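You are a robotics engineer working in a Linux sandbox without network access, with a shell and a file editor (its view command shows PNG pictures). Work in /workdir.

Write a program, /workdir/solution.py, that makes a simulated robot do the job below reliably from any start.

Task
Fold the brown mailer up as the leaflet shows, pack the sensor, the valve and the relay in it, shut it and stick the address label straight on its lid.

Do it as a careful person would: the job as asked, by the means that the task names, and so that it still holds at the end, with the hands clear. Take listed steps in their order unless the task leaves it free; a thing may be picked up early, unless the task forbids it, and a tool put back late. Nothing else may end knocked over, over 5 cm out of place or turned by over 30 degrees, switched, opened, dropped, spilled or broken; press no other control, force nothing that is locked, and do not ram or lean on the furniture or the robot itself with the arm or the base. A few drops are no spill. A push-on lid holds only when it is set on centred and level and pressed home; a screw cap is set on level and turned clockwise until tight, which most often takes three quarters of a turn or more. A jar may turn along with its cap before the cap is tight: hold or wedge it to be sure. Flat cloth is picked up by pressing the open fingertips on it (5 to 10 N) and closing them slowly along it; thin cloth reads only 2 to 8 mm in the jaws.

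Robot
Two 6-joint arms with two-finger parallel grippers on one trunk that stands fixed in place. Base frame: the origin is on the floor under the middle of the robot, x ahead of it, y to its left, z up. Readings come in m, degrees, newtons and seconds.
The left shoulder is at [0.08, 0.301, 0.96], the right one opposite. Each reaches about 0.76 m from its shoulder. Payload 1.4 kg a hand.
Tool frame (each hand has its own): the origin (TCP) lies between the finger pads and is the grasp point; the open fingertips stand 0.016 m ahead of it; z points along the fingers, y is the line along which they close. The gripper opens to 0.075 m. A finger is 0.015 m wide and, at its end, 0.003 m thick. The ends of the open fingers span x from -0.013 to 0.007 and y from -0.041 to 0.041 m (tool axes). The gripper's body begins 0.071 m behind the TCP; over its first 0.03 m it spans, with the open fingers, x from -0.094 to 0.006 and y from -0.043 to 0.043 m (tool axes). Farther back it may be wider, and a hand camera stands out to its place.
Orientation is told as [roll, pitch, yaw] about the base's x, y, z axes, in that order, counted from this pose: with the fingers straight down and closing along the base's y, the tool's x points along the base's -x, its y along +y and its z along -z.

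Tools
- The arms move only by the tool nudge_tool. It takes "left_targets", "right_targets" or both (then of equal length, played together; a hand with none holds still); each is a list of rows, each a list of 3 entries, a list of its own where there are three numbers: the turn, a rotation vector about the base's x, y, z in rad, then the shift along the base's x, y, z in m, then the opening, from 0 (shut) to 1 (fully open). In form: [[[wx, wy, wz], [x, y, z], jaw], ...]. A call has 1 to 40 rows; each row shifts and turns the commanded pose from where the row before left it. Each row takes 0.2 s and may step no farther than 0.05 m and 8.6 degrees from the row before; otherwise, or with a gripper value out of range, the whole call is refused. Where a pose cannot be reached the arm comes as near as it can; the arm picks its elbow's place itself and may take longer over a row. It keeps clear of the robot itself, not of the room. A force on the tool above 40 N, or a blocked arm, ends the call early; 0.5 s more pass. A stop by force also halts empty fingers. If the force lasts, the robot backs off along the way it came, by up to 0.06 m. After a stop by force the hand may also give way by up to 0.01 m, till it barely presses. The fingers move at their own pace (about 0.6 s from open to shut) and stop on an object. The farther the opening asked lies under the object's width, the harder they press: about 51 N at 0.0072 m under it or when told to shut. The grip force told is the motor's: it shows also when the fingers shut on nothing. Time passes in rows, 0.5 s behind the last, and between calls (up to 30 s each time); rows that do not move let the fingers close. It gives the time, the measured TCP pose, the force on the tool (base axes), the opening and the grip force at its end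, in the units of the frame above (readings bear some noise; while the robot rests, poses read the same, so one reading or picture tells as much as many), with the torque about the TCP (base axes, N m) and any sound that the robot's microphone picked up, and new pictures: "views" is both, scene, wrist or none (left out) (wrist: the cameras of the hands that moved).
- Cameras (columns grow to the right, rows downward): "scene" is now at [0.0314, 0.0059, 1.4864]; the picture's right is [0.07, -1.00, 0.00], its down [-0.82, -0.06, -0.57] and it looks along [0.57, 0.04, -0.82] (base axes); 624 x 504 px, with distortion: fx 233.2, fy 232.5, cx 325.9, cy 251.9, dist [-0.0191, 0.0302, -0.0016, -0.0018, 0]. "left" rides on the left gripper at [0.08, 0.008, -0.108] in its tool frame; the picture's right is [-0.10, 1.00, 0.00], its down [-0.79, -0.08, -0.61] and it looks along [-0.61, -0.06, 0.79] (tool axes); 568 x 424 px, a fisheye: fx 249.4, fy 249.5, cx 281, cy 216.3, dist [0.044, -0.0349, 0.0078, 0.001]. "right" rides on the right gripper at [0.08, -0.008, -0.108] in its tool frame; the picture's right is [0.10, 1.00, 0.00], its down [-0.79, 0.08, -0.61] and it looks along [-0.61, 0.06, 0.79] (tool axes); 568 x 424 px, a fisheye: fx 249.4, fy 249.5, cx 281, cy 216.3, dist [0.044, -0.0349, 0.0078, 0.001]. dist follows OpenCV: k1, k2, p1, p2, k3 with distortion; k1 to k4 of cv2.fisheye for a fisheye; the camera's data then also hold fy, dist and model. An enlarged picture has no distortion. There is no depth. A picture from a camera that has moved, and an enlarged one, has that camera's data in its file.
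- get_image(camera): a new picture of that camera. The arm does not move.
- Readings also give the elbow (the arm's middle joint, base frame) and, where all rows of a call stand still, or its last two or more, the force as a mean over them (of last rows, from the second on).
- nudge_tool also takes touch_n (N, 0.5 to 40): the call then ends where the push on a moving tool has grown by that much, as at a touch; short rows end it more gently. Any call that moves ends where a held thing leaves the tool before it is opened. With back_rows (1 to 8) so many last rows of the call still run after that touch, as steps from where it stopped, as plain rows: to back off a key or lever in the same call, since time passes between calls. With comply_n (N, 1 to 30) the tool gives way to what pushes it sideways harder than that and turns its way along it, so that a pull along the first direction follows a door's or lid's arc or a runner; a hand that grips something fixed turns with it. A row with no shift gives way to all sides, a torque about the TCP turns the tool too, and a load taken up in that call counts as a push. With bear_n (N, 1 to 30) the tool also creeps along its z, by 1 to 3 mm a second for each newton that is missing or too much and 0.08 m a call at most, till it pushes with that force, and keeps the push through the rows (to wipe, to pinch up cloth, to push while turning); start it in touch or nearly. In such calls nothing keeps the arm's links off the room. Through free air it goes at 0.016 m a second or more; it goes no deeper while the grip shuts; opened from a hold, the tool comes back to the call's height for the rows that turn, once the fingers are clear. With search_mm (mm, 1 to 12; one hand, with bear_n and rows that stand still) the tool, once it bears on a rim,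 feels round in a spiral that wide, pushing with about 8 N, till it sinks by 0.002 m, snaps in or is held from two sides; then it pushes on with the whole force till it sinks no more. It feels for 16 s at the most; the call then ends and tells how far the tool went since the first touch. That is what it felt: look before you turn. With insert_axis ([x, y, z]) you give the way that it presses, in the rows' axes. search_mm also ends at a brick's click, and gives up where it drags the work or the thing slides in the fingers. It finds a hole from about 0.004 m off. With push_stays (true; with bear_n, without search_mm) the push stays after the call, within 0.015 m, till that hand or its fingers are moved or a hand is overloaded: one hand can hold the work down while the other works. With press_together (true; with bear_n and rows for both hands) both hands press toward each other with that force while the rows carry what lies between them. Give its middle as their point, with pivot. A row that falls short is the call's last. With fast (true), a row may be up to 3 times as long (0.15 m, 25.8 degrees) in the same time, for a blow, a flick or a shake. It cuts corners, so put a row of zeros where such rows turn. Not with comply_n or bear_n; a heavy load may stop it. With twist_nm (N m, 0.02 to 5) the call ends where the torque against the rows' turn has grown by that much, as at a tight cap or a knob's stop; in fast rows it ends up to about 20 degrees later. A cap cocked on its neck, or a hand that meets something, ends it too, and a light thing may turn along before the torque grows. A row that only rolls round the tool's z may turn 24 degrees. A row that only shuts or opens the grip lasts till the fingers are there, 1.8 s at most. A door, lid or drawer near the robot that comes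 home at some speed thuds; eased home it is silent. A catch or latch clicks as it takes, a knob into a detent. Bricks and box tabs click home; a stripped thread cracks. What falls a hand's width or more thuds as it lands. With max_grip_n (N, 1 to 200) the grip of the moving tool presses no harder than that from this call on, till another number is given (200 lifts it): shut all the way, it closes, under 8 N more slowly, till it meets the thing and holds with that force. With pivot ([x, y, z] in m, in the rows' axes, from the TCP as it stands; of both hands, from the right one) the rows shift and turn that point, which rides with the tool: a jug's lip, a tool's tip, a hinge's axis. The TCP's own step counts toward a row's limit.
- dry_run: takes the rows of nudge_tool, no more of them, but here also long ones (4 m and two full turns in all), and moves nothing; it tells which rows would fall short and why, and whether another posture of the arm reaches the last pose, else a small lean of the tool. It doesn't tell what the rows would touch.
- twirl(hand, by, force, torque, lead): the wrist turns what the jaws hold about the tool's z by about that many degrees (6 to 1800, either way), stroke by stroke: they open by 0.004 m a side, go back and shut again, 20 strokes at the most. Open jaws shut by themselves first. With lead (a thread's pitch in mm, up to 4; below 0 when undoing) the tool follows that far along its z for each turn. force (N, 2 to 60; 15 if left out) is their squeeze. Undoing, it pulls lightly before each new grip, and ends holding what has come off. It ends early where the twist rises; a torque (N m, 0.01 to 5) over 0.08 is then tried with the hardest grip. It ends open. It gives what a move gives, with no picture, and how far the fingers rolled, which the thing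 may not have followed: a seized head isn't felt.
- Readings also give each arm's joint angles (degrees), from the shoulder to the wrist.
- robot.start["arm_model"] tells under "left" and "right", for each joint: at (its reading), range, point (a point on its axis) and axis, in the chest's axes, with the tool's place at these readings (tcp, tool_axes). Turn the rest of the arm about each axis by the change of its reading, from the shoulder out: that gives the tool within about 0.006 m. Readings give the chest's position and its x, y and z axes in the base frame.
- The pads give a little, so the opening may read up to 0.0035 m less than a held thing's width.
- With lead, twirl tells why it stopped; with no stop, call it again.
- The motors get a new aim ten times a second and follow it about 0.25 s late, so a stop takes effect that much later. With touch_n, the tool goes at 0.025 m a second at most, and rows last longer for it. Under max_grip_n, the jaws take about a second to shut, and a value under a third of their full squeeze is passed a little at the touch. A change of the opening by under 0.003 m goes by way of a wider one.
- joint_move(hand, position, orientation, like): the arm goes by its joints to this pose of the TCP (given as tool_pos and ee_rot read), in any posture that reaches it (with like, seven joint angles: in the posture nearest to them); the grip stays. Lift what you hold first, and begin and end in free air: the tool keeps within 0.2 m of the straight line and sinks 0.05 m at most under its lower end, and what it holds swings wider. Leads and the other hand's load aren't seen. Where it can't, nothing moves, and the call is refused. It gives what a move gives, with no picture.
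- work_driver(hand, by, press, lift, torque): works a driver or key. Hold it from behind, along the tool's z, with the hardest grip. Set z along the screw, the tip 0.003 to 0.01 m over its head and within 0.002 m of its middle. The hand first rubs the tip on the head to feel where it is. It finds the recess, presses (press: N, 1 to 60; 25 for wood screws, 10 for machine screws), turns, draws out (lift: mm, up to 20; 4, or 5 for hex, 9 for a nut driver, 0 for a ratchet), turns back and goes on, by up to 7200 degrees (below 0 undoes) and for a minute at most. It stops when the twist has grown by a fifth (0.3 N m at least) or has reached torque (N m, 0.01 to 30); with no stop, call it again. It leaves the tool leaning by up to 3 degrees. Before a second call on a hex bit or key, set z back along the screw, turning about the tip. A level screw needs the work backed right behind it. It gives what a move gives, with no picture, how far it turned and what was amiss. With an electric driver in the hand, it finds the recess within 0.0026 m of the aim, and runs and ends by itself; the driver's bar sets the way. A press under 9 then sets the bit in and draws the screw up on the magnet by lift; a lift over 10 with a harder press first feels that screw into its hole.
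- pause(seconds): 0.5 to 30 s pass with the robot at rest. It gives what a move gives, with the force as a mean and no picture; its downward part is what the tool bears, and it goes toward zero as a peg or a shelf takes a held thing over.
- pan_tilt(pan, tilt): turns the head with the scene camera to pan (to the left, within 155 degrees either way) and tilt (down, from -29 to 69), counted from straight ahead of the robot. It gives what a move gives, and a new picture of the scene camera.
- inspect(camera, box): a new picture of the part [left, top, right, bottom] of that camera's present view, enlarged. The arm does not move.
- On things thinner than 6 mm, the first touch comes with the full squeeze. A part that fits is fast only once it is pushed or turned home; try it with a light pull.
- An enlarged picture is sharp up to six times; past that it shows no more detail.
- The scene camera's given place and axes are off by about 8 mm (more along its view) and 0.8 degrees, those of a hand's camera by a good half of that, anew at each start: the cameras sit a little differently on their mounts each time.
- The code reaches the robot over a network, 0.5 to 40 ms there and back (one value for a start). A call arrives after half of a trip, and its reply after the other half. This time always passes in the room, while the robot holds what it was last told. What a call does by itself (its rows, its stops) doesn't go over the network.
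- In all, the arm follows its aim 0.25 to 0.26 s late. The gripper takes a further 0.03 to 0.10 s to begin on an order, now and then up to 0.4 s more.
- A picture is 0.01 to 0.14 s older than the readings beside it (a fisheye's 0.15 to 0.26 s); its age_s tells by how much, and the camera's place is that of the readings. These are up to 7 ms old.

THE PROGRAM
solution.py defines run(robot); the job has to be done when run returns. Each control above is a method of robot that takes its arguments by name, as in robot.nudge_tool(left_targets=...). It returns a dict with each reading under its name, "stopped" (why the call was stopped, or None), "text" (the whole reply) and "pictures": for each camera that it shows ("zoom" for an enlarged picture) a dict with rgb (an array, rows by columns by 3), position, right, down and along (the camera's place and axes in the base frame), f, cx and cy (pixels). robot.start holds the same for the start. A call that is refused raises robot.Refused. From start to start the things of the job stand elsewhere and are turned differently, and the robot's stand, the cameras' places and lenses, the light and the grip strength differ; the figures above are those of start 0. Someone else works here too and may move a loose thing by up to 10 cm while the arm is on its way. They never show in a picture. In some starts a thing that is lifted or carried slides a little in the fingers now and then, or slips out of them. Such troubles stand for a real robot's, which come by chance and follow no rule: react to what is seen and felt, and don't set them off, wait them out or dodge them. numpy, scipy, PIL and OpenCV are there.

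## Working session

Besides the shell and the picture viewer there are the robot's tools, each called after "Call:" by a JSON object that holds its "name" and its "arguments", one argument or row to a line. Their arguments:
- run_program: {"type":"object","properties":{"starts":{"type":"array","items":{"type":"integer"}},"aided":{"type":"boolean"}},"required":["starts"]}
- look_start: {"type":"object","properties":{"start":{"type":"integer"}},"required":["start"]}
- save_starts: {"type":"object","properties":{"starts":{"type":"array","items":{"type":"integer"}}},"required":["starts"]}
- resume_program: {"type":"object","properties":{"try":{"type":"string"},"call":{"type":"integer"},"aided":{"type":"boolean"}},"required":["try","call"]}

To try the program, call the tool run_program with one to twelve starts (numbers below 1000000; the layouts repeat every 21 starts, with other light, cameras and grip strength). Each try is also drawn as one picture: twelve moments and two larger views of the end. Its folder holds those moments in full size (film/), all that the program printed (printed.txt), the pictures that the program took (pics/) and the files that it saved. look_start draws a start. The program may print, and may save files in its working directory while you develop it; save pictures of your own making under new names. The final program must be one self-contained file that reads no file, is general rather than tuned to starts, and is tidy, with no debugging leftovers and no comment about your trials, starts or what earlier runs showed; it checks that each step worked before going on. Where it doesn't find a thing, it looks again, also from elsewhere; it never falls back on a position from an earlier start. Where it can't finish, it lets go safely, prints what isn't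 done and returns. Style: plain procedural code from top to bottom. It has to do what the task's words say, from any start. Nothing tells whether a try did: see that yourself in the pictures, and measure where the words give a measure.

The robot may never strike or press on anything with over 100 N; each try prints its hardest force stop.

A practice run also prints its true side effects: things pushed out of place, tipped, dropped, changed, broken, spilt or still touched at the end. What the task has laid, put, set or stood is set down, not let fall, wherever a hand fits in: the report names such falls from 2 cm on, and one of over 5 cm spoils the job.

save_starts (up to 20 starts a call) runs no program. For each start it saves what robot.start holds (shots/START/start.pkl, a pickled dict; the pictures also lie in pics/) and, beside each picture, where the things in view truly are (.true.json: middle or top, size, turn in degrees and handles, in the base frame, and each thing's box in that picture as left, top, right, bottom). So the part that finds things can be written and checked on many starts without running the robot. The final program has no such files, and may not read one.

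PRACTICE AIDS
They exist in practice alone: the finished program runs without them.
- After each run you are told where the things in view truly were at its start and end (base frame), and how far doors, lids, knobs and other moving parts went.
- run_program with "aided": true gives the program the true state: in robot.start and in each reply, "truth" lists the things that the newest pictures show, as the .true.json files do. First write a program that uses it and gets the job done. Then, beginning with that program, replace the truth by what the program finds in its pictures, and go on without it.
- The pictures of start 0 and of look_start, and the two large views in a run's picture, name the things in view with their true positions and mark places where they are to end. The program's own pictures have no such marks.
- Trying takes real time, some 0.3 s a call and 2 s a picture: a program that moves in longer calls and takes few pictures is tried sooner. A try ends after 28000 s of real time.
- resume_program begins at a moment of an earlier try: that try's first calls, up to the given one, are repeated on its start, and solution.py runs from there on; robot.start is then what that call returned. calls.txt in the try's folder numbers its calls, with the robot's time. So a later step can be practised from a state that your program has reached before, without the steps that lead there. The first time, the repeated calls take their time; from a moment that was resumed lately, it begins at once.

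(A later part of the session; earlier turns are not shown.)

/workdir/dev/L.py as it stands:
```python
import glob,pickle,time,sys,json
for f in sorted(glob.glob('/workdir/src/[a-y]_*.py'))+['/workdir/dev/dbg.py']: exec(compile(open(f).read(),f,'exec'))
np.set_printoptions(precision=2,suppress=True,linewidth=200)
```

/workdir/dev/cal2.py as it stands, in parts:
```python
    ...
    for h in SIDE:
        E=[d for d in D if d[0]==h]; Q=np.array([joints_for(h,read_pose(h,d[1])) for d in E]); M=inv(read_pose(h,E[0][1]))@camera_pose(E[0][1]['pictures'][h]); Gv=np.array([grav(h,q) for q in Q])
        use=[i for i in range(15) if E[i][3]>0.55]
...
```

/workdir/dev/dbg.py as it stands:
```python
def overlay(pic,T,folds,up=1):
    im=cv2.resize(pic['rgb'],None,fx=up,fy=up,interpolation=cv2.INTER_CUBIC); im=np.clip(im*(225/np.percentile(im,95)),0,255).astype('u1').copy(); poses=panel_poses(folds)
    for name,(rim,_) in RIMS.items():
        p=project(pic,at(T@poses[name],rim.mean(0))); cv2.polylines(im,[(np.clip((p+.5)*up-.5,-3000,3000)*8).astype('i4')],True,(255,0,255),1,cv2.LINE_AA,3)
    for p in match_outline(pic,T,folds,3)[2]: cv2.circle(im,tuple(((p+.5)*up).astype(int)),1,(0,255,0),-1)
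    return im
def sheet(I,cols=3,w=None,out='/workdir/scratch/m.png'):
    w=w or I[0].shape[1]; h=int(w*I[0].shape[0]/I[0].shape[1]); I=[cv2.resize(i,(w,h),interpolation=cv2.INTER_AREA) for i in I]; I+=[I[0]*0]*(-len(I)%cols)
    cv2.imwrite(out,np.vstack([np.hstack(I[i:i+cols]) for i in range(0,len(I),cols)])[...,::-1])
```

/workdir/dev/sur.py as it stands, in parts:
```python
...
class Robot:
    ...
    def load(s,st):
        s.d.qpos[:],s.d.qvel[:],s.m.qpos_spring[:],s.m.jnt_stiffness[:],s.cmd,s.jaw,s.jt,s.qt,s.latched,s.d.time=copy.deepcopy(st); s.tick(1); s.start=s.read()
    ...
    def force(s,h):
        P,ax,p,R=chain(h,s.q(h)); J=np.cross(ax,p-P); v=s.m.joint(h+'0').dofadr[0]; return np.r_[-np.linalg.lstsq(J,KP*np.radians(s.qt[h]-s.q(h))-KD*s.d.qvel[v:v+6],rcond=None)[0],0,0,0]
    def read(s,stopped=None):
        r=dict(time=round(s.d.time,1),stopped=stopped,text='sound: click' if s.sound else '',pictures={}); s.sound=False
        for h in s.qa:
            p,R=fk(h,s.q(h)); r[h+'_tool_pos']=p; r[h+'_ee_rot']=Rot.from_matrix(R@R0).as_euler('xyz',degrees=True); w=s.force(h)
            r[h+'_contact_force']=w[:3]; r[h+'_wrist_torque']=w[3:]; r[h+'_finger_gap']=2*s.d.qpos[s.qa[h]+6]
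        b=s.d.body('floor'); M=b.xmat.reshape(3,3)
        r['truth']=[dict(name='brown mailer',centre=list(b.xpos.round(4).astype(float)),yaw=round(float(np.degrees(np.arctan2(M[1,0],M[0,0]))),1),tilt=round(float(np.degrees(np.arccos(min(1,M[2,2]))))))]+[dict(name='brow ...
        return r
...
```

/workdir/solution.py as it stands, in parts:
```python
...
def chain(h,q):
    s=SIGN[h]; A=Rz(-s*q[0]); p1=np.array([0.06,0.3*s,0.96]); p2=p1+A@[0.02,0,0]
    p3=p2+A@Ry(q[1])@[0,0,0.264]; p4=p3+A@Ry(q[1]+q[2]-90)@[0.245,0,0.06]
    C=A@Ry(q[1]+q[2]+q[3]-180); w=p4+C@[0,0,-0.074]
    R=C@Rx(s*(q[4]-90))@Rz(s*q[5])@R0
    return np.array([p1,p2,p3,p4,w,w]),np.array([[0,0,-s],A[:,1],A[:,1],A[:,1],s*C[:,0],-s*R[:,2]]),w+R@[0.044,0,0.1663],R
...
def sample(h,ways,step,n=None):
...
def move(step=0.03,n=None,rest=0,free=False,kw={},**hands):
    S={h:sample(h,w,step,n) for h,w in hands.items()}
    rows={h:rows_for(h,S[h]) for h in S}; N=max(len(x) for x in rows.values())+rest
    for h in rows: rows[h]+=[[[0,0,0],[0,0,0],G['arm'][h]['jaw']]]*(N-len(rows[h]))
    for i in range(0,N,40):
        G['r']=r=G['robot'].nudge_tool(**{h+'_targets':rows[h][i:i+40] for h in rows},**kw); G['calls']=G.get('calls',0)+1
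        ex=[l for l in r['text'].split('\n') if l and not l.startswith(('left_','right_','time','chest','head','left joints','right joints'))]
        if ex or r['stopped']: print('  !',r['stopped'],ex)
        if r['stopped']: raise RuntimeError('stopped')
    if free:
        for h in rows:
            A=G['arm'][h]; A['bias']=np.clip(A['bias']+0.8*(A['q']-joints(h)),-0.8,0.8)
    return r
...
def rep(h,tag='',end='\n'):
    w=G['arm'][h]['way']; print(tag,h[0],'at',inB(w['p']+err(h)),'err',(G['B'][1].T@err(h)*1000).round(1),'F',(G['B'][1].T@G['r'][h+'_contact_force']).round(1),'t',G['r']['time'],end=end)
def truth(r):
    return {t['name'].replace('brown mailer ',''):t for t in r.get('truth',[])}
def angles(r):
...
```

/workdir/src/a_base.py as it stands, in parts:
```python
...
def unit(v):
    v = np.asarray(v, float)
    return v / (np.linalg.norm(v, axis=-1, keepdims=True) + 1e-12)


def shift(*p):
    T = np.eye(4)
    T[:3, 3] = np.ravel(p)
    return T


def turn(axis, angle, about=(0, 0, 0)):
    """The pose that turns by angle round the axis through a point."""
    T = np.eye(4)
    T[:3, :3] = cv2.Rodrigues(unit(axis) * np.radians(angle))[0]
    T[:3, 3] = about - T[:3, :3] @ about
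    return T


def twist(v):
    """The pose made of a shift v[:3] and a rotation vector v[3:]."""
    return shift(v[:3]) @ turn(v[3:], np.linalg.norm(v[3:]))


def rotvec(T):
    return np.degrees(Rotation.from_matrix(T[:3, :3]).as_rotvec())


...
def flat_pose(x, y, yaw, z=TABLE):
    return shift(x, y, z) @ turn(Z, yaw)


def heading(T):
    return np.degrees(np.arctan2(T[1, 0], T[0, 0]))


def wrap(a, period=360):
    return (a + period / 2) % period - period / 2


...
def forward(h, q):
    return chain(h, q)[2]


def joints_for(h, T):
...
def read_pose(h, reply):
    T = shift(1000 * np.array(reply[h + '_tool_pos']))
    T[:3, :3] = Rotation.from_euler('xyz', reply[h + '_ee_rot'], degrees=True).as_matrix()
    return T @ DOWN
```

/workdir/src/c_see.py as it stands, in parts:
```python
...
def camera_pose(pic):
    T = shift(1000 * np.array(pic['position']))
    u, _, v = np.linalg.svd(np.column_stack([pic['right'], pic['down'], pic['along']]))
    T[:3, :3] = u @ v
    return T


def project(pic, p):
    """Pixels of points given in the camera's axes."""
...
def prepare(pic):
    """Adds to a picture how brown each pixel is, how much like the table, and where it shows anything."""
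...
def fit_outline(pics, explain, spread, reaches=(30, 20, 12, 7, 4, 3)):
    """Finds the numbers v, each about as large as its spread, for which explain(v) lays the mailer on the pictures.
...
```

```bash
cd /workdir && python3 - <<'E'
s=open('dev/cal2.py').read()
s=s.replace("Q=np.array([joints_for(h,read_pose(h,d[1])) for d in E]); M=inv(read_pose(h,E[0][1]))@camera_pose(E[0][1]['pictures'][h]);","s0=pickle.load(open(f'shots/{st}/start.pkl','rb')); M=inv(read_pose(h,s0))@camera_pose(s0['pictures'][h]); print(M[:3].round(3).tolist()); Q=np.array([joints_for(h,camera_pose(d[1]['pictures'][h])@inv(M)) for d in E]);")
open('dev/cal2.py','w').write(s)
E
python3 dev/cal2.py
```

```text
[[-0.096, -0.786, -0.61, 79.612], [0.995, -0.075, -0.06, 6.848], [0.001, -0.613, 0.79, -106.888]]
1 left 0 rms [1.2  1.76 1.89 0.31 0.51 0.66] mount [ 3.24  6.33 -6.02 -0.52  0.8   0.15] off [ 1.37 -1.36  3.2  -4.19  2.82  0.59]  
1 left 1 rms [1.21 1.76 1.8  0.31 0.5  0.66] mount [ 3.3   5.72 -5.46 -0.53  0.81  0.15] off [ 1.37 -1.48  4.44 -4.07  2.82  0.57] [ 0.    0.01 -0.25  0.33  0.32  0.18] 
1 left 2 rms [1.21 1.77 1.82 0.34 0.48 0.61] mount [ 3.33  5.33 -5.21 -0.56  0.81  0.15] off [ 1.39 -1.28  4.02 -4.    2.84  0.6 ] [-0.    0.01 -0.28  0.29  0.2   0.01] [ 0.   -0.28  0.5   0.03  0.02  0.51]
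   dq [ 1.02 -2.06  3.97 -4.21  2.9   0.47] g [12.36  5.42 -0.02 -0.01 -0.  ] q [ 38.  54.  49.  76.  85. -58.]
   dq [ 2.1  -1.37  3.14 -4.53  3.5   1.07] g [10.62  5.43  0.15  0.09 -0.01] q [43. 37. 80. 54. 84. 25.]
   dq [ 1.67 -2.18  4.51 -4.99  3.24  1.15] g [12.03  5.52  0.21  0.02  0.01] q [  32.   50.   67.   57.   81. -109.]
   dq [ 1.73 -1.71  3.63 -4.54  3.13  0.9 ] g [10.37  5.03  0.08 -0.12  0.02] q [ 38.  39.  90.  45. 101.  -5.]
   dq [ 0.88 -1.23  2.02 -2.84  2.46 -0.44] g [12.21  5.65  0.24  0.15 -0.02] q [40. 50. 60. 58. 77. 18.]
   dq [ 1.56 -1.59  3.77 -4.94  3.03  0.74] g [11.77  5.4  -0.01 -0.2   0.  ] q [ 52.  48.  62.  70. 118.  86.]
   dq [ 1.06 -1.82  3.18 -3.91  1.97  0.26] g [11.26  5.59  0.34  0.15 -0.02] q [42. 42. 78. 46. 82. 56.]
   dq [ 1.05 -0.34  1.68 -3.03  1.68  0.37] g [11.69  5.29  0.12  0.    0.01] q [  41.   48.   74.   54.   83. -107.]
   dq [ 1.52 -1.2   2.87 -3.87  2.97  1.63] g [11.38  5.26  0.15  0.01  0.01] q [  41.   46.   78.   52.   82. -117.]
   dq [ 1.54 -1.4   3.44 -4.47  3.02  1.  ] g [11.35  5.26  0.16  0.01  0.01] q [  41.   45.   79.   51.   82. -117.]
   dq [ 1.31 -1.3   2.06 -2.73  2.72 -0.41] g [10.09  5.71  0.65 -0.08  0.02] q [ 51.  31.  94.  27.  97. -17.]
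   dq [ 1.68 -2.19  4.38 -4.88  3.28  0.06] g [12.28  5.54  0.28  0.1  -0.02] q [39. 52. 67. 48. 82. 13.]
   dq [ 1.49 -1.44  2.55 -3.36  3.43  1.  ] g [10.3   5.18  0.2   0.11 -0.01] q [ 39.  37.  91.  43.  74. -43.]
   dq [ 1.33 -1.01  2.49 -3.42  2.59  2.49] g [10.27  5.08  0.23 -0.08  0.01] q [  44.   37.   93.   42.   91. -117.]
   dq [ 1.36 -1.74  3.39 -3.93  2.92  0.04] g [11.55  5.04  0.41 -0.   -0.  ] q [49. 50. 86. 26. 92. 14.]
   dq [ 1.33 -2.01  3.56 -3.91  2.88 -0.02] g [11.55  5.03  0.41 -0.   -0.  ] q [49. 50. 86. 26. 92. 13.]
   dq [ 1.25 -2.21  3.6  -3.75  2.68 -0.2 ] g [11.56  5.02  0.41 -0.01 -0.  ] q [50. 50. 86. 26. 92. 13.]
   dq [ 1.64 -2.32  3.89 -3.94  2.69  0.01] g [11.57  5.03  0.42 -0.01 -0.  ] q [49. 50. 86. 25. 93. 13.]
   dq [ 1.63 -2.26  3.78 -4.04  2.62  0.06] g [11.56  5.03  0.41 -0.01 -0.  ] q [49. 50. 86. 26. 93. 13.]
   dq [ 1.18 -2.32  3.86 -4.09  2.94 -0.29] g [11.56  5.03  0.41 -0.01 -0.  ] q [50. 50. 86. 26. 92. 13.]
   dq [ 1.24 -2.26  3.84 -3.98  3.15 -0.22] g [11.58  5.03  0.41 -0.01 -0.  ] q [50. 50. 86. 26. 92. 13.]
   dq [ 1.32 -2.26  3.92 -3.94  2.8  -0.38] g [11.57  5.04  0.41 -0.01 -0.  ] q [50. 50. 86. 26. 93. 13.]
[[0.098, -0.787, -0.609, 81.239], [0.995, 0.078, 0.06, -7.594], [0.0, -0.612, 0.791, -107.737]]
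1 right 0 rms [1.05 1.2  1.44 0.24 0.27 0.99] mount [ 1.85 -0.92 -6.98  0.01 -0.11 -0.11] off [ 0.74 -0.61  1.14 -1.94  1.5   0.99]  
1 right 1 rms [0.8  1.13 1.11 0.23 0.21 1.  ] mount [ 2.13 -1.71 -5.56  0.06 -0.1  -0.11] off [ 0.75 -1.63  1.29 -1.61  1.56  1.11] [-0.    0.08 -0.03  0.75  0.04  0.02] 
1 right 2 rms [0.82 1.13 1.11 0.23 0.21 1.  ] mount [ 2.13 -1.72 -5.54  0.06 -0.11 -0.11] off [ 0.75 -1.35  1.06 -1.6   1.55  1.1 ] [ 0.    0.08 -0.04  0.73 -0.01  0.03] [ 0.   -0.29  0.24  0.01  0.02 -0.01]
   dq [ 0.65 -1.36  2.9  -3.29  1.38  0.87] g [12.26  5.32 -0.12  0.01  0.01] q [40. 54. 48. 81. 96. 61.]
   dq [ 0.45 -2.15  4.19 -3.37  1.43  3.51] g [12.97  5.23 -0.18 -0.04  0.01] q [41. 65. 33. 87. 98. 37.]
   dq [ 0.63 -0.84  1.28 -1.91  1.39  0.53] g [ 6.99  4.69 -0.08  0.19  0.01] q [ 37.  16. 117.  51.  79. 110.]
   dq [ 0.51 -0.78  1.11 -1.79  1.47  0.75] g [7.13 4.75 0.01 0.17 0.01] q [ 41.  16. 117.  48.  80. 117.]
   dq [ 0.82 -0.95  1.05 -1.53  1.59  1.64] g [10.44  5.25 -0.02 -0.01 -0.  ] q [ 21.  37.  81.  60.  86. -38.]
   dq [ 0.74 -0.83  1.32 -1.9   1.6   0.95] g [ 8.3   5.3  -0.03 -0.01  0.01] q [41. 21. 95. 64. 97. 51.]
   dq [ 0.71 -0.16  0.14 -0.77  1.66 -0.72] g [ 4.55  4.91 -0.05  0.41  0.03] q [ 11.  -2. 131.  55.  53. 116.]
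   dq [-0.18 -0.66  0.84 -1.94  0.95  1.89] g [10.08  4.08 -0.9   0.15 -0.01] q [16. 45. 83. 87. 73. 14.]
   dq [ 0.99 -1.34  1.16 -1.17  1.77  1.12] g [ 6.34  5.06  0.36  0.3  -0.04] q [  9.   9. 125.  30.  64.  55.]
   dq [ 0.58 -1.08  0.72 -0.97  1.35  0.11] g [ 4.76  4.67  0.4   0.3  -0.  ] q [ 16.   1. 142.  23.  65. 116.]
   dq [ 1.26 -1.04  1.1  -0.86  1.8   1.37] g [ 5.15  3.76  1.12  0.17 -0.04] q [ 11.   9. 155. -32.  72. 117.]
   dq [ 0.78 -0.37  0.31 -1.29  1.39  1.97] g [10.11  4.94 -0.44 -0.2   0.01] q [ 31.  37.  75.  82. 106. -33.]
   dq [ 0.98 -0.86  0.85 -1.09  2.19  1.48] g [8.36 5.28 0.18 0.02 0.  ] q [ 29.  21. 103.  47.  82. -46.]
   dq [ 1.11 -1.37  1.56 -2.11  1.62  1.36] g [ 8.98  5.18 -0.18  0.05 -0.  ] q [17. 26. 87. 70. 88. 20.]
   dq [ 0.55 -1.08  1.22 -1.57  1.82  1.3 ] g [ 8.7   4.47  0.06  0.19 -0.02] q [ 21.  30. 110.  36.  77.  40.]
   dq [ 0.61 -1.02  1.12 -1.53  1.76  1.32] g [ 8.77  4.19  0.04  0.19 -0.02] q [ 21.  32. 112.  32.  77.  40.]
   dq [ 0.71 -0.98  1.19 -1.61  1.71  1.36] g [ 8.83  3.86  0.    0.18 -0.02] q [ 20.  36. 113.  29.  77.  40.]
   dq [ 0.86 -1.01  1.27 -1.51  1.77  1.33] g [ 8.93  3.96  0.1   0.18 -0.02] q [ 20.  36. 113.  25.  78.  40.]
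   dq [ 0.49 -0.95  1.17 -1.69  1.9   1.22] g [ 8.9   3.94  0.09  0.2  -0.02] q [ 21.  35. 113.  25.  75.  41.]
   dq [ 0.85 -0.92  1.03 -1.91  1.56  1.41] g [ 8.68  3.7  -0.09  0.19 -0.01] q [ 21.  36. 114.  31.  77.  41.]
   dq [ 0.56 -0.78  1.16 -1.98  1.37  0.99] g [ 8.7   3.72 -0.09  0.14 -0.01] q [ 20.  36. 114.  31.  81.  39.]
   dq [ 0.42 -0.88  1.19 -1.69  1.81  1.09] g [ 8.73  3.87 -0.04  0.18 -0.01] q [ 20.  35. 113.  31.  77.  40.]
[[-0.098, -0.787, -0.609, 80.27], [0.995, -0.078, -0.059, 6.987], [-0.001, -0.612, 0.791, -107.365]]
0 left 0 rms [1.43 1.55 1.09 0.26 0.38 0.72] mount [-0.19  4.34  1.51 -0.37  0.06  0.06] off [-0.4   0.75 -0.74  2.56  2.   -0.27]  
0 left 1 rms [1.37 1.5  0.88 0.3  0.3  0.72] mount [ 0.15  4.26  1.88 -0.32 -0.04 -0.03] off [-0.24  2.41 -2.94  2.93  2.01 -0.38] [-0.   -0.12  0.25  0.35  0.28  0.21] 
0 left 2 rms [1.4  1.41 0.89 0.3  0.28 0.69] mount [ 0.18  3.95  2.09 -0.31 -0.08 -0.07] off [-0.23  2.06 -2.7   3.04  2.04 -0.08] [-0.   -0.12  0.25 -0.02 -0.28  0.03] [ 0.    0.38 -0.44  0.25  0.14  0.62]
[[0.097, -0.787, -0.61, 80.719], [0.995, 0.076, 0.06, -7.261], [-0.001, -0.613, 0.79, -107.345]]
0 right 0 rms [1.8  1.57 1.96 0.16 0.24 0.34] mount [ 4.07 -1.73  0.57 -0.11  0.24  0.1 ] off [ 0.02 -1.29  2.85 -3.19 -0.98  1.2 ]  
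0 right 1 rms [1.76 1.39 1.91 0.21 0.29 0.35] mount [ 4.07 -2.28  1.26 -0.09  0.16  0.05] off [ 0.01 -2.93  2.86 -3.28 -1.1   1.09] [ 0.    0.11  0.11 -0.01  1.1   0.19] 
0 right 2 rms [1.77 1.33 1.92 0.25 0.3  0.34] mount [ 3.98 -2.35  1.35 -0.09  0.14  0.03] off [ 0.01 -2.63  2.18 -3.19 -1.1   1.12] [-0.    0.11  0.17  0.1   0.79  0.  ] [-0.   -0.43  0.4  -0.12  0.07  0.27]
```

```bash
cd /workdir && cat > scratch/t.py <<'E'
exec(open('/workdir/dev/L.py').read())
I=[]; Ms={h:[] for h in SIDE}
for st in range(20):
    s0=pickle.load(open(f'shots/{st}/start.pkl','rb'))
    for h in SIDE: Ms[h].append(inv(read_pose(h,s0))@camera_pose(s0['pictures'][h]))
for h in SIDE: M=np.mean(Ms[h],0); print(M[:3].round(4).tolist(),np.std(Ms[h],0)[:3,3], rotvec(M))
for st,i in ((1,2),(0,2),(1,24),(0,26)):
    L=pickle.load(open(f'runs/024_start{st}/cal.pkl','rb')); h=L[i][0]; pic=L[i][1]['pictures'][h]; M=np.mean(Ms[h],0)
    im=cv2.resize(pic['rgb'][150:330,170:410],None,fx=3,fy=3,interpolation=cv2.INTER_CUBIC); im=np.clip(im*1.6,0,255).astype('u1')
    for s in (1,-1):
        for P in ([(6,37.5,16),(6.5,38,-8),(7,39.5,-24),(7,41,-46)],[(6,40,16),(6.5,44.5,-8),(7,52.5,-24),(7,66.5,-46)]):
            for p in project(pic,at(inv(M),np.array(P)*[1,s,1])): cv2.circle(im,tuple(((p+.5-[170,150])*3).astype(int)),2,(255,0,0),-1)
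    I.append(im)
sheet(I,2)
E
python3 scratch/t.py
```

```text
[[-0.0975, -0.7871, -0.6091, 79.6461], [0.9952, -0.077, -0.0598, 7.7463], [0.0001, -0.612, 0.7909, -107.1277]] [0.63 0.77 0.2 ] [-28.43 -31.37  91.77]
[[0.0975, -0.7871, -0.6091, 79.9253], [0.9952, 0.0772, 0.0595, -8.0459], [0.0002, -0.612, 0.7909, -107.4855]] [0.97 0.93 0.15] [-30.55 -27.72  81.1 ]
```

View /workdir/scratch/m.png

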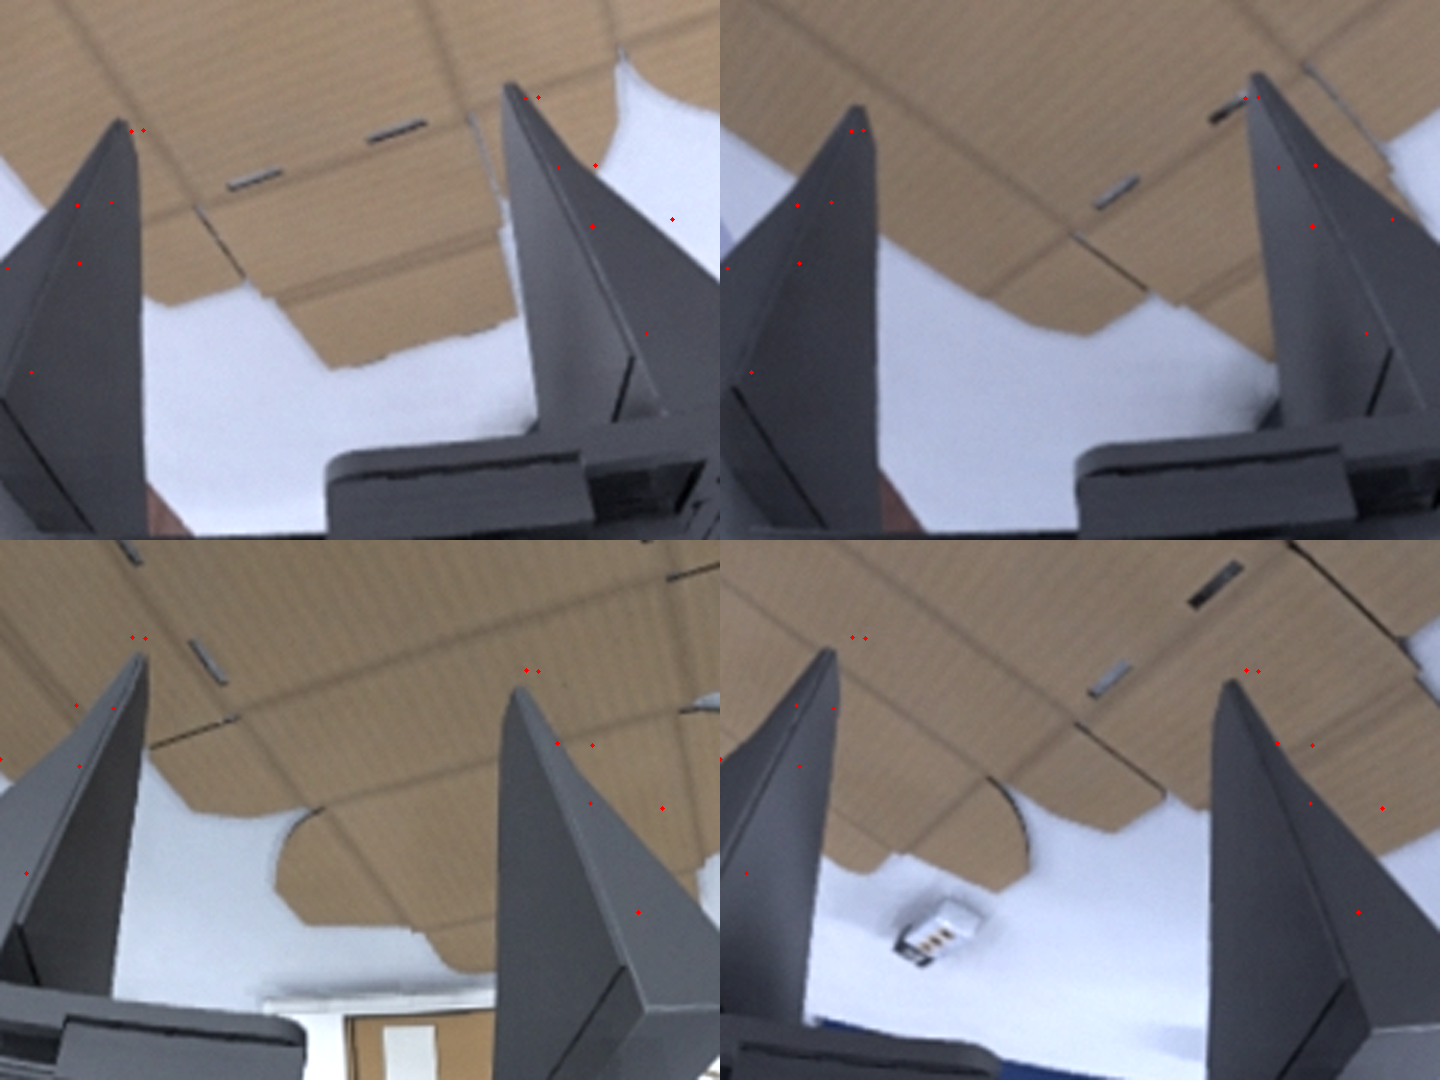

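```bash
cd /workdir && cat > src/d_move.py <<'E'
# ---------------------------------------------------------------- moving the arms

LOW = np.array([-148, -88, 15, -88, 2, -118.0])
HIGH = np.array([173, 118, 175, 88, 178, 118.0])
STIFFNESS = np.radians([80, 80, 80, 10, 10, 10]) * 1000  # N mm a degree
FRICTION = np.array([0.35, 1.15, 0.9, 0.85, 0.65, 0.62])  # degrees by which a joint trails its command
TIP = np.array([0, 0, 16.0])
OPEN = 75.0


class Failed(Exception):
    """A step did not work."""


def call(name, **arguments):
    reply = getattr(S['robot'], name)(**arguments)
    if 'left_tool_pos' in reply:
        S['reply'] = reply
    return reply


def begin(robot):
    S.update(robot=robot, reply=robot.start, box=np.eye(4), folds={}, scene=np.eye(4))
    for h in SIDE:
        T = read_pose(h, robot.start)
        S[h] = dict(command=T, q=joints_for(h, T), lead=np.zeros(6), offsets=np.zeros(6), local=np.zeros(6),
                    trim=np.zeros(6), jaw=OPEN, way=way(T), mount=MOUNT[h])


def read_joints(h):
    return joints_for(h, read_pose(h, S['reply']))


def tool_pose(h):
    """Where the hand truly is."""
    return twist_at(forward(h, read_joints(h) + S[h]['offsets']), S[h]['local'])


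def twist_at(T, v):
    """A tool pose shifted by v[:3] and turned by v[3:] about its tip, in base axes."""
    return shift(v[:3]) @ turn(v[3:], np.linalg.norm(v[3:]), at(T, TIP)) @ T


def gap(h):
    return 1000 * S['reply'][h + '_finger_gap']


def way(pose, point=TIP, force=(0, 0, 0), jaw=None, free=False):
    """A pose to pass, with the force that the tool's point is to push with; a free one is reached joint by joint."""
    return dict(pose=pose, point=np.array(point, float), force=np.array(force, float), jaw=jaw, free=free)


def aim(place, fingers, closing, point=TIP, force=(0, 0, 0), frame=None, **more):
    """The way that puts a point of the tool at a place; everything is given in the mailer's axes or another frame."""
    frame = S['box'] if frame is None else frame
    z = unit(fingers)
    y = unit(closing - z * (z @ closing))
    T = np.eye(4)
    T[:3, :3] = np.column_stack([np.cross(y, z), y, z])
    return way(frame @ shift(place) @ T @ shift(-np.array(point)), point, frame[:3, :3] @ force, **more)


def shifted(w, by=(0, 0, 0), force=None, frame=None, **more):
    """The same way, moved along the mailer's axes or with another force."""
    R = (S['box'] if frame is None else frame)[:3, :3]
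    return {**w, 'pose': shift(R @ by) @ w['pose'], 'force': w['force'] if force is None else R @ force,
            'jaw': None, 'free': False, **more}


def margin(h, pose):
    """By how many degrees the joints stay inside their ranges."""
    q = joints_for(h, pose) - S[h]['offsets']
    return min((q - LOW).min(), (HIGH - q).min(), q[2] - 20)


def between(h, a, b, step):
    """The ways of single rows from a to b."""
    start, end = at(a['pose'], b['point']), at(b['pose'], b['point'])
    spin = rotvec(b['pose'] @ inv(a['pose']))
    qa, qb = joints_for(h, a['pose']), joints_for(h, b['pose'])
    angle = np.linalg.norm(qb - qa) if b['free'] else np.linalg.norm(spin)
    n = int(max(np.linalg.norm(end - start) / step, angle / min(7.5, 0.6 * step),
                np.linalg.norm(b['force'] - a['force']) / 2.5)) + 1
    ways = []
    for t in np.arange(1, n + 1) / n:
        pose = (forward(h, qa + t * (qb - qa)) if b['free'] else
                shift(t * (end - start)) @ turn(spin, t * np.linalg.norm(spin), start) @ a['pose'])
        ways.append({**b, 'pose': pose, 'force': a['force'] + t * (b['force'] - a['force'])})
    return ways


def command_for(h, w):
    """The command that brings the soft, rubbing joints to a way."""
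    arm = S[h]
    q = joints_for(h, twist_at(w['pose'], arm['trim'] - arm['local'])) - arm['offsets']
    arm['lead'] = np.clip(arm['lead'] + 8 * (q - arm['q']), -FRICTION, FRICTION)
    arm['q'], arm['way'] = q, w
    points, axes, T = chain(h, q)
    load = np.cross(axes, at(T, w['point']) - points) @ w['force'] / STIFFNESS
    return forward(h, np.clip(q + arm['lead'] + load, LOW + 0.5, HIGH - 0.5))


def move(step=30, rest=0, options=None, **ways):
    """Takes one or both hands along their ways, by about step mm a row; two hands keep in time way by way."""
    rows = {h: [] for h in ways}
    for i in range(max(map(len, ways.values()))):
        paths = {h: between(h, S[h]['way'], w[i], step) if i < len(w) else [S[h]['way']] for h, w in ways.items()}
        n = max(map(len, paths.values()))
        for k in range(n):
            steps = {}
            for h, path in paths.items():
                w = path[-(-(k + 1) * len(path) // n) - 1]
                before, S[h]['command'] = S[h]['command'], command_for(h, w)
                S[h]['jaw'] = S[h]['jaw'] if w['jaw'] is None else w['jaw']
                steps[h] = np.radians(rotvec(S[h]['command'] @ inv(before))), (S[h]['command'] - before)[:3, 3] / 1000
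            parts = int(max(max(np.linalg.norm(r) / 0.149, np.linalg.norm(t) / 0.049) for r, t in steps.values())) + 1
            for h, (r, t) in steps.items():
                rows[h] += [[list(r / parts), list(t / parts), S[h]['jaw'] / OPEN]] * parts
    for h in rows:
        rows[h] += [[[0, 0, 0], [0, 0, 0], S[h]['jaw'] / OPEN]] * rest
    heard = ''
    for i in range(0, len(next(iter(rows.values()))), 40):
        reply = call('nudge_tool', **{h + '_targets': r[i:i + 40] for h, r in rows.items()}, **(options or {}))
        heard += reply['text']
        if reply['stopped'] or 'out of reach' in reply['text']:
            raise Failed('a move ended short: %s' % (reply['stopped'] or reply['text'].split('out of reach')[1][:160]))
    return heard


def miss(h):
    """How far the tool's point is from its way, in the mailer's axes."""
    w = S[h]['way']
    return S['box'][:3, :3].T @ (at(tool_pose(h), w['point']) - at(w['pose'], w['point']))


def where(h, point=None):
    """The place of a point of the tool in the mailer's axes."""
    return at(inv(S['box']) @ tool_pose(h), S[h]['way']['point'] if point is None else point)


def settle(h, axes=(1, 1, 1), close=0.8, tries=3):
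    """Corrects the command till the hand is on its way along the given axes of the mailer."""
    for _ in range(tries):
        off = S['box'][:3, :3] @ (miss(h) * axes)
        tilt = rotvec(tool_pose(h) @ inv(S[h]['way']['pose']))
        if np.linalg.norm(off) < close:
            return
        S[h]['trim'] = np.clip(S[h]['trim'] - 0.7 * np.r_[off, tilt], -25, 25)
        move(**{h: [S[h]['way']]})


def travel(**ways):
    """Takes hands through free air."""
    for h in ways:
        S[h]['trim'] = np.zeros(6)
    move(step=45, **{h: [{**w, 'free': True} for w in path] for h, path in ways.items()})


def parked(h):
    return way(shift(270, 400 * SIDE[h], 960) @ DOWN, jaw=OPEN)


E
cat > src/e_find.py <<'E'
# ---------------------------------------------------------------- finding the mailer, and where the hands truly are

MOUNT = {'left': twist(np.array([79.8, 7.9, -107.3, -28.43, -31.37, 91.77])),
         'right': twist(np.array([79.8, -7.9, -107.3, -30.55, -27.72, 81.10]))}
FINGER_EDGE = np.array([(6.5, 44.5, -8), (6, 40, 16), (6, 37.5, 16), (-6, 37.5, 16), (-27, 38, -8)])


def picture(camera):
    return prepare(dict(call('get_image', camera=camera)['pictures'][camera]))


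def scene_camera(pic):
    return camera_pose(pic) @ S['scene']


def hand_camera(h):
    return tool_pose(h) @ S[h]['mount']


def enlarged(place, half):
    """An enlarged picture of what the scene camera sees round a place."""
    view = S['view']
    p = at(inv(scene_camera(view)), place)
    u, v = project(view, p)
    size = view['f'] * half / p[2]
    height, width = view['rgb'].shape[:2]
    box = np.clip([u - size, v - 0.8 * size, u + size, v + 0.8 * size], 0, [width - 1, height - 1] * 2)
    return prepare(dict(call('inspect', camera='scene', box=[int(b) for b in box])['pictures']['zoom']))


def from_above(pic, camera, image, height=0, scale=3):
    """An image of a camera laid on the table's plane; rows run along x and columns along y, scale mm each."""
    x, y = np.mgrid[100:900:scale, -700:700:scale].astype(float)
    return sample(image, project(pic, at(inv(camera), np.stack([x, y, np.full_like(x, TABLE + height)], -1))))


def find_blank(pic):
    """The pose of the flat blank, by trying its shape at every turn."""
    brown = from_above(pic, scene_camera(pic), pic['brown'], scale=5)
    brown = np.pad(2 * brown - 1, 70, constant_values=-1)
    best = (-1e9, None)
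    for yaw in range(0, 360, 4):
        shape = np.zeros((141, 141), np.float32)
        for _, _, _, outline in PANELS.values():
            corners = np.array(outline) @ turn(Z, yaw)[:2, :2].T / 5 + 70
            cv2.fillPoly(shape, [np.round(corners[:, ::-1]).astype(np.int32)], 1)
        _, score, _, (j, i) = cv2.minMaxLoc(cv2.matchTemplate(brown, shape, cv2.TM_CCORR))
        if score / shape.sum() > best[0]:
            best = (score / shape.sum(), flat_pose(100 + 5 * i, -700 + 5 * j, yaw))
    return best[1] if best[0] > 0.3 else None


def fit_mount(h, pic):
    """The hand camera's place on the hand, from the open fingertips in front of the card."""
    rgb = pic['rgb'].astype(np.float32)
    red = rgb[..., 0] - 0.8 * rgb[..., 2]
    t = np.r_[np.arange(0.1, 0.95, 0.07), 1.3, 1.5, 1.7, np.arange(3.1, 3.95, 0.07)]
    edge = np.column_stack([np.interp(t, range(5), c) for c in FINGER_EDGE.T])
    ahead = np.column_stack([np.interp(t + 0.01, range(5), c) for c in FINGER_EDGE.T])
    edge, ahead = (np.vstack([e, e * [1, -1, 1]]) for e in (edge, ahead))
    v = np.zeros(3)

    def pixels(v, points=edge):
        return project(pic, at(inv(shift(v) @ MOUNT[h]), points))

    for reach in (14, 10, 5, 3, 3):
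        px = pixels(v)
        normal = unit(pixels(v, ahead) - px)[:, ::-1] * [-1, 1] * np.sign(edge[:, 1:2])
        steps = np.arange(-reach, reach + 0.1, 0.25)
        line = px[:, None] + steps[:, None] * normal[:, None]
        rise = (sample(red, line + normal[:, None]) - sample(red, line - normal[:, None])).clip(0)
        rise *= (rise > 0.6 * rise.max(1, keepdims=True)) & (abs(steps - steps[rise.argmax(1), None]) < 2)
        good = rise.max(1) > 0.4 * np.percentile(rise.max(1), 80)
        found = px + normal * ((rise @ steps) / (rise.sum(1) + 1e-9))[:, None]
        fit = least_squares(lambda v: np.r_[np.sum((pixels(v) - found) * normal, 1)[good], v / 10], v,
                            loss='cauchy', f_scale=reach / 5)
        v = fit.x
    return shift(v) @ MOUNT[h] if (abs(fit.fun) < 1).sum() > 0.7 * len(edge) else None


def sight(pic, camera, box):
    """The flat blank's pose in a camera, from a guess that may be some degrees off."""
    pivot = shift(0, 0, -200 if 'dist' in pic else 0)

    def explain(v):
        return [inv(camera @ pivot @ twist(v) @ inv(pivot)) @ box], {}

    v, _, share = fit_outline([pic], explain, [15] * 3 + [4] * 3, (40, 40, 30, 20, 12, 7, 4, 3, 3))
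    return explain(v)[0][0] if share > 0.5 else None


def find_mailer():
    """Finds the flat blank with the scene camera, and by it that camera's true height and tilt."""
    for pan, tilt in ((0, 58), (15, 50), (-15, 64)):
        S['view'] = prepare(dict(call('pan_tilt', pan=pan, tilt=tilt)['pictures']['scene']))
        box = find_blank(S['view'])
        if box is None:
            continue
        pic = enlarged(at(box, [0, 70, 0]), 330)
        T = sight(pic, scene_camera(pic), box)
        if T is not None:
            S['box'] = box
            return pic, T
    raise Failed('the flat mailer is not to be seen')


def calibrate(scene_pic, scene_sight):
    """Finds the offsets of all joints and the cameras' true places from views of the flat blank."""
    views = []
    centre = at(S['box'], [0, 30, 0])
    for h, s in SIDE.items():
        mounts = []
        for yaw, lean, height in ((20, (0, 0), 70), (80, (0, -0.3), 90), (-35, (0.3, -0.2), 100), (45, (0.1, 0), 60)):
            frame = flat_pose(min(centre[0], 440), centre[1] + 20 * s, -s * yaw)
            travel(**{h: [aim([-40, 0, height], [lean[0], s * lean[1], -1], Y, frame=frame, jaw=OPEN)]})
            pic = picture(h)
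            mounts.append(fit_mount(h, pic))
            T = sight(pic, hand_camera(h), S['box'])
            if T is not None:
                views.append((h, read_joints(h), T))
        travel(**{h: [parked(h)]})
        mounts = [m for m in mounts if m is not None]
        if not mounts or sum(v[0] == h for v in views) < 2:
            raise Failed('the %s camera does not show the blank and the fingers' % h)
        S[h]['mount'] = shift(np.median([m[:3, 3] for m in mounts], 0) - MOUNT[h][:3, 3]) @ MOUNT[h]

    def misses(v):
        box = S['box'] @ flat_pose(*v[:3], 0)
        scene = inv(camera_pose(scene_pic)) @ box @ inv(scene_sight)
        out = [scene[:3, 3] / 6, rotvec(scene) / 0.5, v[3:] / 2]
        for h, q, T in views:
            seen = box @ inv(S[h]['mount'] @ T)
            told = forward(h, q + (v[3:9] if h == 'left' else v[9:]))
            out += [(seen - told)[:3, 3] / 1.5, rotvec(seen @ inv(told)) / [0.4, 0.4, 0.8]]
        return np.concatenate(out)

    v = least_squares(misses, np.zeros(15), loss='soft_l1').x
    S['box'] = S['box'] @ flat_pose(*v[:3], 0)
    S['scene'] = inv(camera_pose(scene_pic)) @ S['box'] @ inv(scene_sight)
    for h, offsets in (('left', v[3:9]), ('right', v[9:])):
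        S[h]['offsets'] = offsets
        S[h]['way'] = way(forward(h, S[h]['q'] + offsets))
    debug('calibration', v[3:9], v[9:], [S[h]['mount'][:3, 3] - MOUNT[h][:3, 3] for h in SIDE], np.sqrt(np.mean(misses(v) ** 2)), len(views))


def look(h=None, moved=3, unsure=None, half=260):
    """Updates the mailer's pose and unsure folds from the scene camera, or these and the hand's pose from its camera."""
    unsure = unsure or {}
    pic = picture(h) if h else enlarged(at(S['box'], [0, 40, 40]), half)
    if h:
        S[h]['local'] = np.zeros(6)
    camera = tool_pose(h) if h else scene_camera(pic)

    def state(v):
        folds = {**S['folds'], **{name: S['folds'].get(name, 0) + a for name, a in zip(unsure, v[9:])}}
        return S['box'] @ flat_pose(*v[:3], 0), folds

    def explain(v):
        box, folds = state(v)
        return [inv(twist_at(camera, v[3:9]) @ S[h]['mount'] if h else camera @ twist(v[3:9])) @ box], folds

    own = [1.5, 1.5, 2, 0.6, 0.6, 1] if h else [0.3] * 3 + [0.03] * 3
    reaches = (20, 12, 7, 4, 3, 3) if moved < 8 else (45, 35, 25, 15, 10, 6, 4, 3, 3)
    v, _, share = fit_outline([pic], explain, [moved, moved, moved / 3] + own + list(unsure.values()), reaches)
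    debug('look', h, v, round(share, 2), overlay=(pic, explain(v)[0][0], state(v)[1]))
    if share > 0.3:
        S['box'], S['folds'] = state(v)
        if h:
            S[h]['local'] = v[3:9]
    if h:
        S[h]['way'] = {**S[h]['way'], 'pose': twist_at(forward(h, S[h]['q'] + S[h]['offsets']), S[h]['local'] - S[h]['trim'])}
    return share > 0.3


E
cat >> dev/dbg.py <<'E'
import pickle,zlib,base64,traceback,time
np.set_printoptions(precision=1,suppress=True,linewidth=200)
D=dict(n=0,k=0,truth={})
_call=call
def call(name,**kw):
    r=_call(name,**kw); D['n']+=1
    if r.get('truth'): D['truth']={t['name'].replace('brown mailer ',''):t for t in r['truth']}; D['tn']=D['n']
    ex=[l for l in r.get('text','').split('\n') if l and name=='nudge_tool' and not l.startswith(('left_','right_','time','chest','head','left joint','right joint'))]
    if ex: print('  !',D['n'],ex)
    return r
_ov=overlay
def debug(*a,overlay=None):
    print('[%d]'%D['n'],*a,end='')
    if overlay and 'rgb' in overlay[0]:
        cv2.imwrite('o%03d.jpg'%D['n'],_ov(*overlay)[...,::-1])
        pickle.dump(({k:v for k,v in overlay[0].items() if k not in('brown','pale','warm','valid')},*overlay[1:]),open('o%03d.pkl'%D['n'],'wb'))
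    print(' '+truths() if D.get('tn')==D['n'] else '')
def truths():
    T=D['truth']; o=' '.join('%s=%.0f'%(k.replace('left ','L').replace('right ','R').replace(' wall','').replace(' ',''),v['now']) for k,v in T.items() if abs(v.get('now',0))>0.7)
    if 'brown mailer' in T: t=T['brown mailer']; o+=' box%s y%.0f t%d'%(at(inv(S['box']),np.array(t['centre'])*1000).round(0),wrap(t['yaw']-heading(S['box'])),t['tilt'])
    return '| '+o
def rep(h,tag=''):
    print('[%d]'%D['n'],tag,h[0],'at',where(h),'miss',miss(h),'rot',S['box'][:3,:3].T@rotvec(tool_pose(h)@inv(S[h]['way']['pose'])),'F',S['box'][:3,:3].T@S['reply'][h+'_contact_force'],'gap %.1f grip %.0f'%(gap(h),S['reply'][h+'_gripper_force']))
def peek(tag='',cam='scene',c=(0,0,30),half=170):
    if D.get('sur'): call('inspect')
    elif cam=='scene': enlarged(at(S['box'],c),half)
    else: picture(cam)
    debug(tag)
def checkpoint(name):
    st={k:v for k,v in S.items() if k not in('robot','reply','view')}; st['view']={k:(v if k!='rgb' else np.zeros(v.shape,'u1')) for k,v in S['view'].items() if k not in('brown','pale','warm','valid')}
    st['reply']={k:v for k,v in S['reply'].items() if k not in('pictures','truth')}
    open('ck_%s.txt'%name,'w').write(base64.b64encode(zlib.compress(pickle.dumps(st))).decode()); print('CHECKPOINT',name,'call',D['n'],'t',S['reply']['time'])
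    open('ck_%s.n'%name,'w').write(str(D['n']))
def restore(robot):
    S.update(pickle.loads(zlib.decompress(base64.b64decode(STATE)))); S['robot']=robot; D['n']=STATE_N
E
cat > dev/mk.sh <<'E'
#!/bin/bash
# mk.sh prog.py [run folder, checkpoint]
cd /workdir; cat src/[a-y]_*.py dev/dbg.py $1 > solution.py
if [ -n "$2" ]; then echo "STATE='$(cat runs/$2/ck_$3.txt)'; STATE_N=$(cat runs/$2/ck_$3.n)" >> solution.py; echo call $(cat runs/$2/ck_$3.n); else echo "STATE=None" >> solution.py; fi
python3 -m py_compile solution.py
E
chmod +x dev/mk.sh
cat > scratch/t.py <<'E'
exec(open('/workdir/dev/L.py').read())
for st in (1,0):
    L=pickle.load(open(f'runs/024_start{st}/cal.pkl','rb'))
    for h in SIDE:
        o=[fit_mount(h,prepare(e[1]['pictures'][h])) for e in [e for e in L if e[0]==h][0:14:2]]
        print(st,h,*[None if m is None else m[:3,3]-MOUNT[h][:3,3] for m in o])
S['scene']=np.eye(4)
for st in range(20):
    s0=pickle.load(open(f'shots/{st}/start.pkl','rb')); t=[x for x in json.load(open(glob.glob(f'shots/{st}/pics/*scene.true.json')[0])) if x['name']=='brown mailer'] if 0 else None
    t0=time.time(); b=find_blank(prepare(s0['pictures']['scene'])); print(st,None if b is None else (b[:2,3],round(heading(b))),end='; ')
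print(time.time()-t0)
E
python3 scratch/t.py
```

```text
1 left [-1.5   3.67 -3.12] [-1.46  3.73 -3.33] None [-1.65  3.75 -3.5 ] [-1.53  3.72 -3.2 ] [-1.37  3.73 -3.42] [-1.47  3.74 -3.53]
1 right [ 6.05  0.74 -3.68] None None None None [ 6.27  0.69 -4.25] [ 6.13  0.73 -3.64]
0 left [-4.55 -0.84 -1.83] [-4.62 -0.85 -1.61] [-4.64 -0.83 -1.72] [-4.64 -0.85 -1.59] [-4.54 -0.83 -1.76] [-4.65 -0.85 -1.73] [-4.59 -0.83 -1.56]
0 right [1.03 4.68 2.8 ] [0.95 4.77 2.92] None [0.92 4.72 2.74] [1.03 4.72 2.87] [1.56 4.71 1.83] [1.19 4.73 2.33]
0 (array([415.,  85.]), -56); 1 (array([420.,  10.]), -80); 2 None; 3 (array([540., -35.]), 40); 4 (array([ 435., -100.]), -84); 5 (array([ 380., -160.]), -56); 6 (array([ 440., -125.]), 48); 7 None; 8 (array([435., -65.]), -68); 9 (array([380., -30.]), -96); 10 None; 11 (array([385.,  -5.]), -88); 12 None; 13 None; 14 (array([ 460., -115.]), 44); 15 (array([ 395., -160.]), -68); 16 (array([305.,  85.]), -76); 17 (array([ 430., -170.]), -92); 18 (array([335.,  30.]), -60); 19 (array([ 470., -160.]), -88); 0.16361331939697266
```

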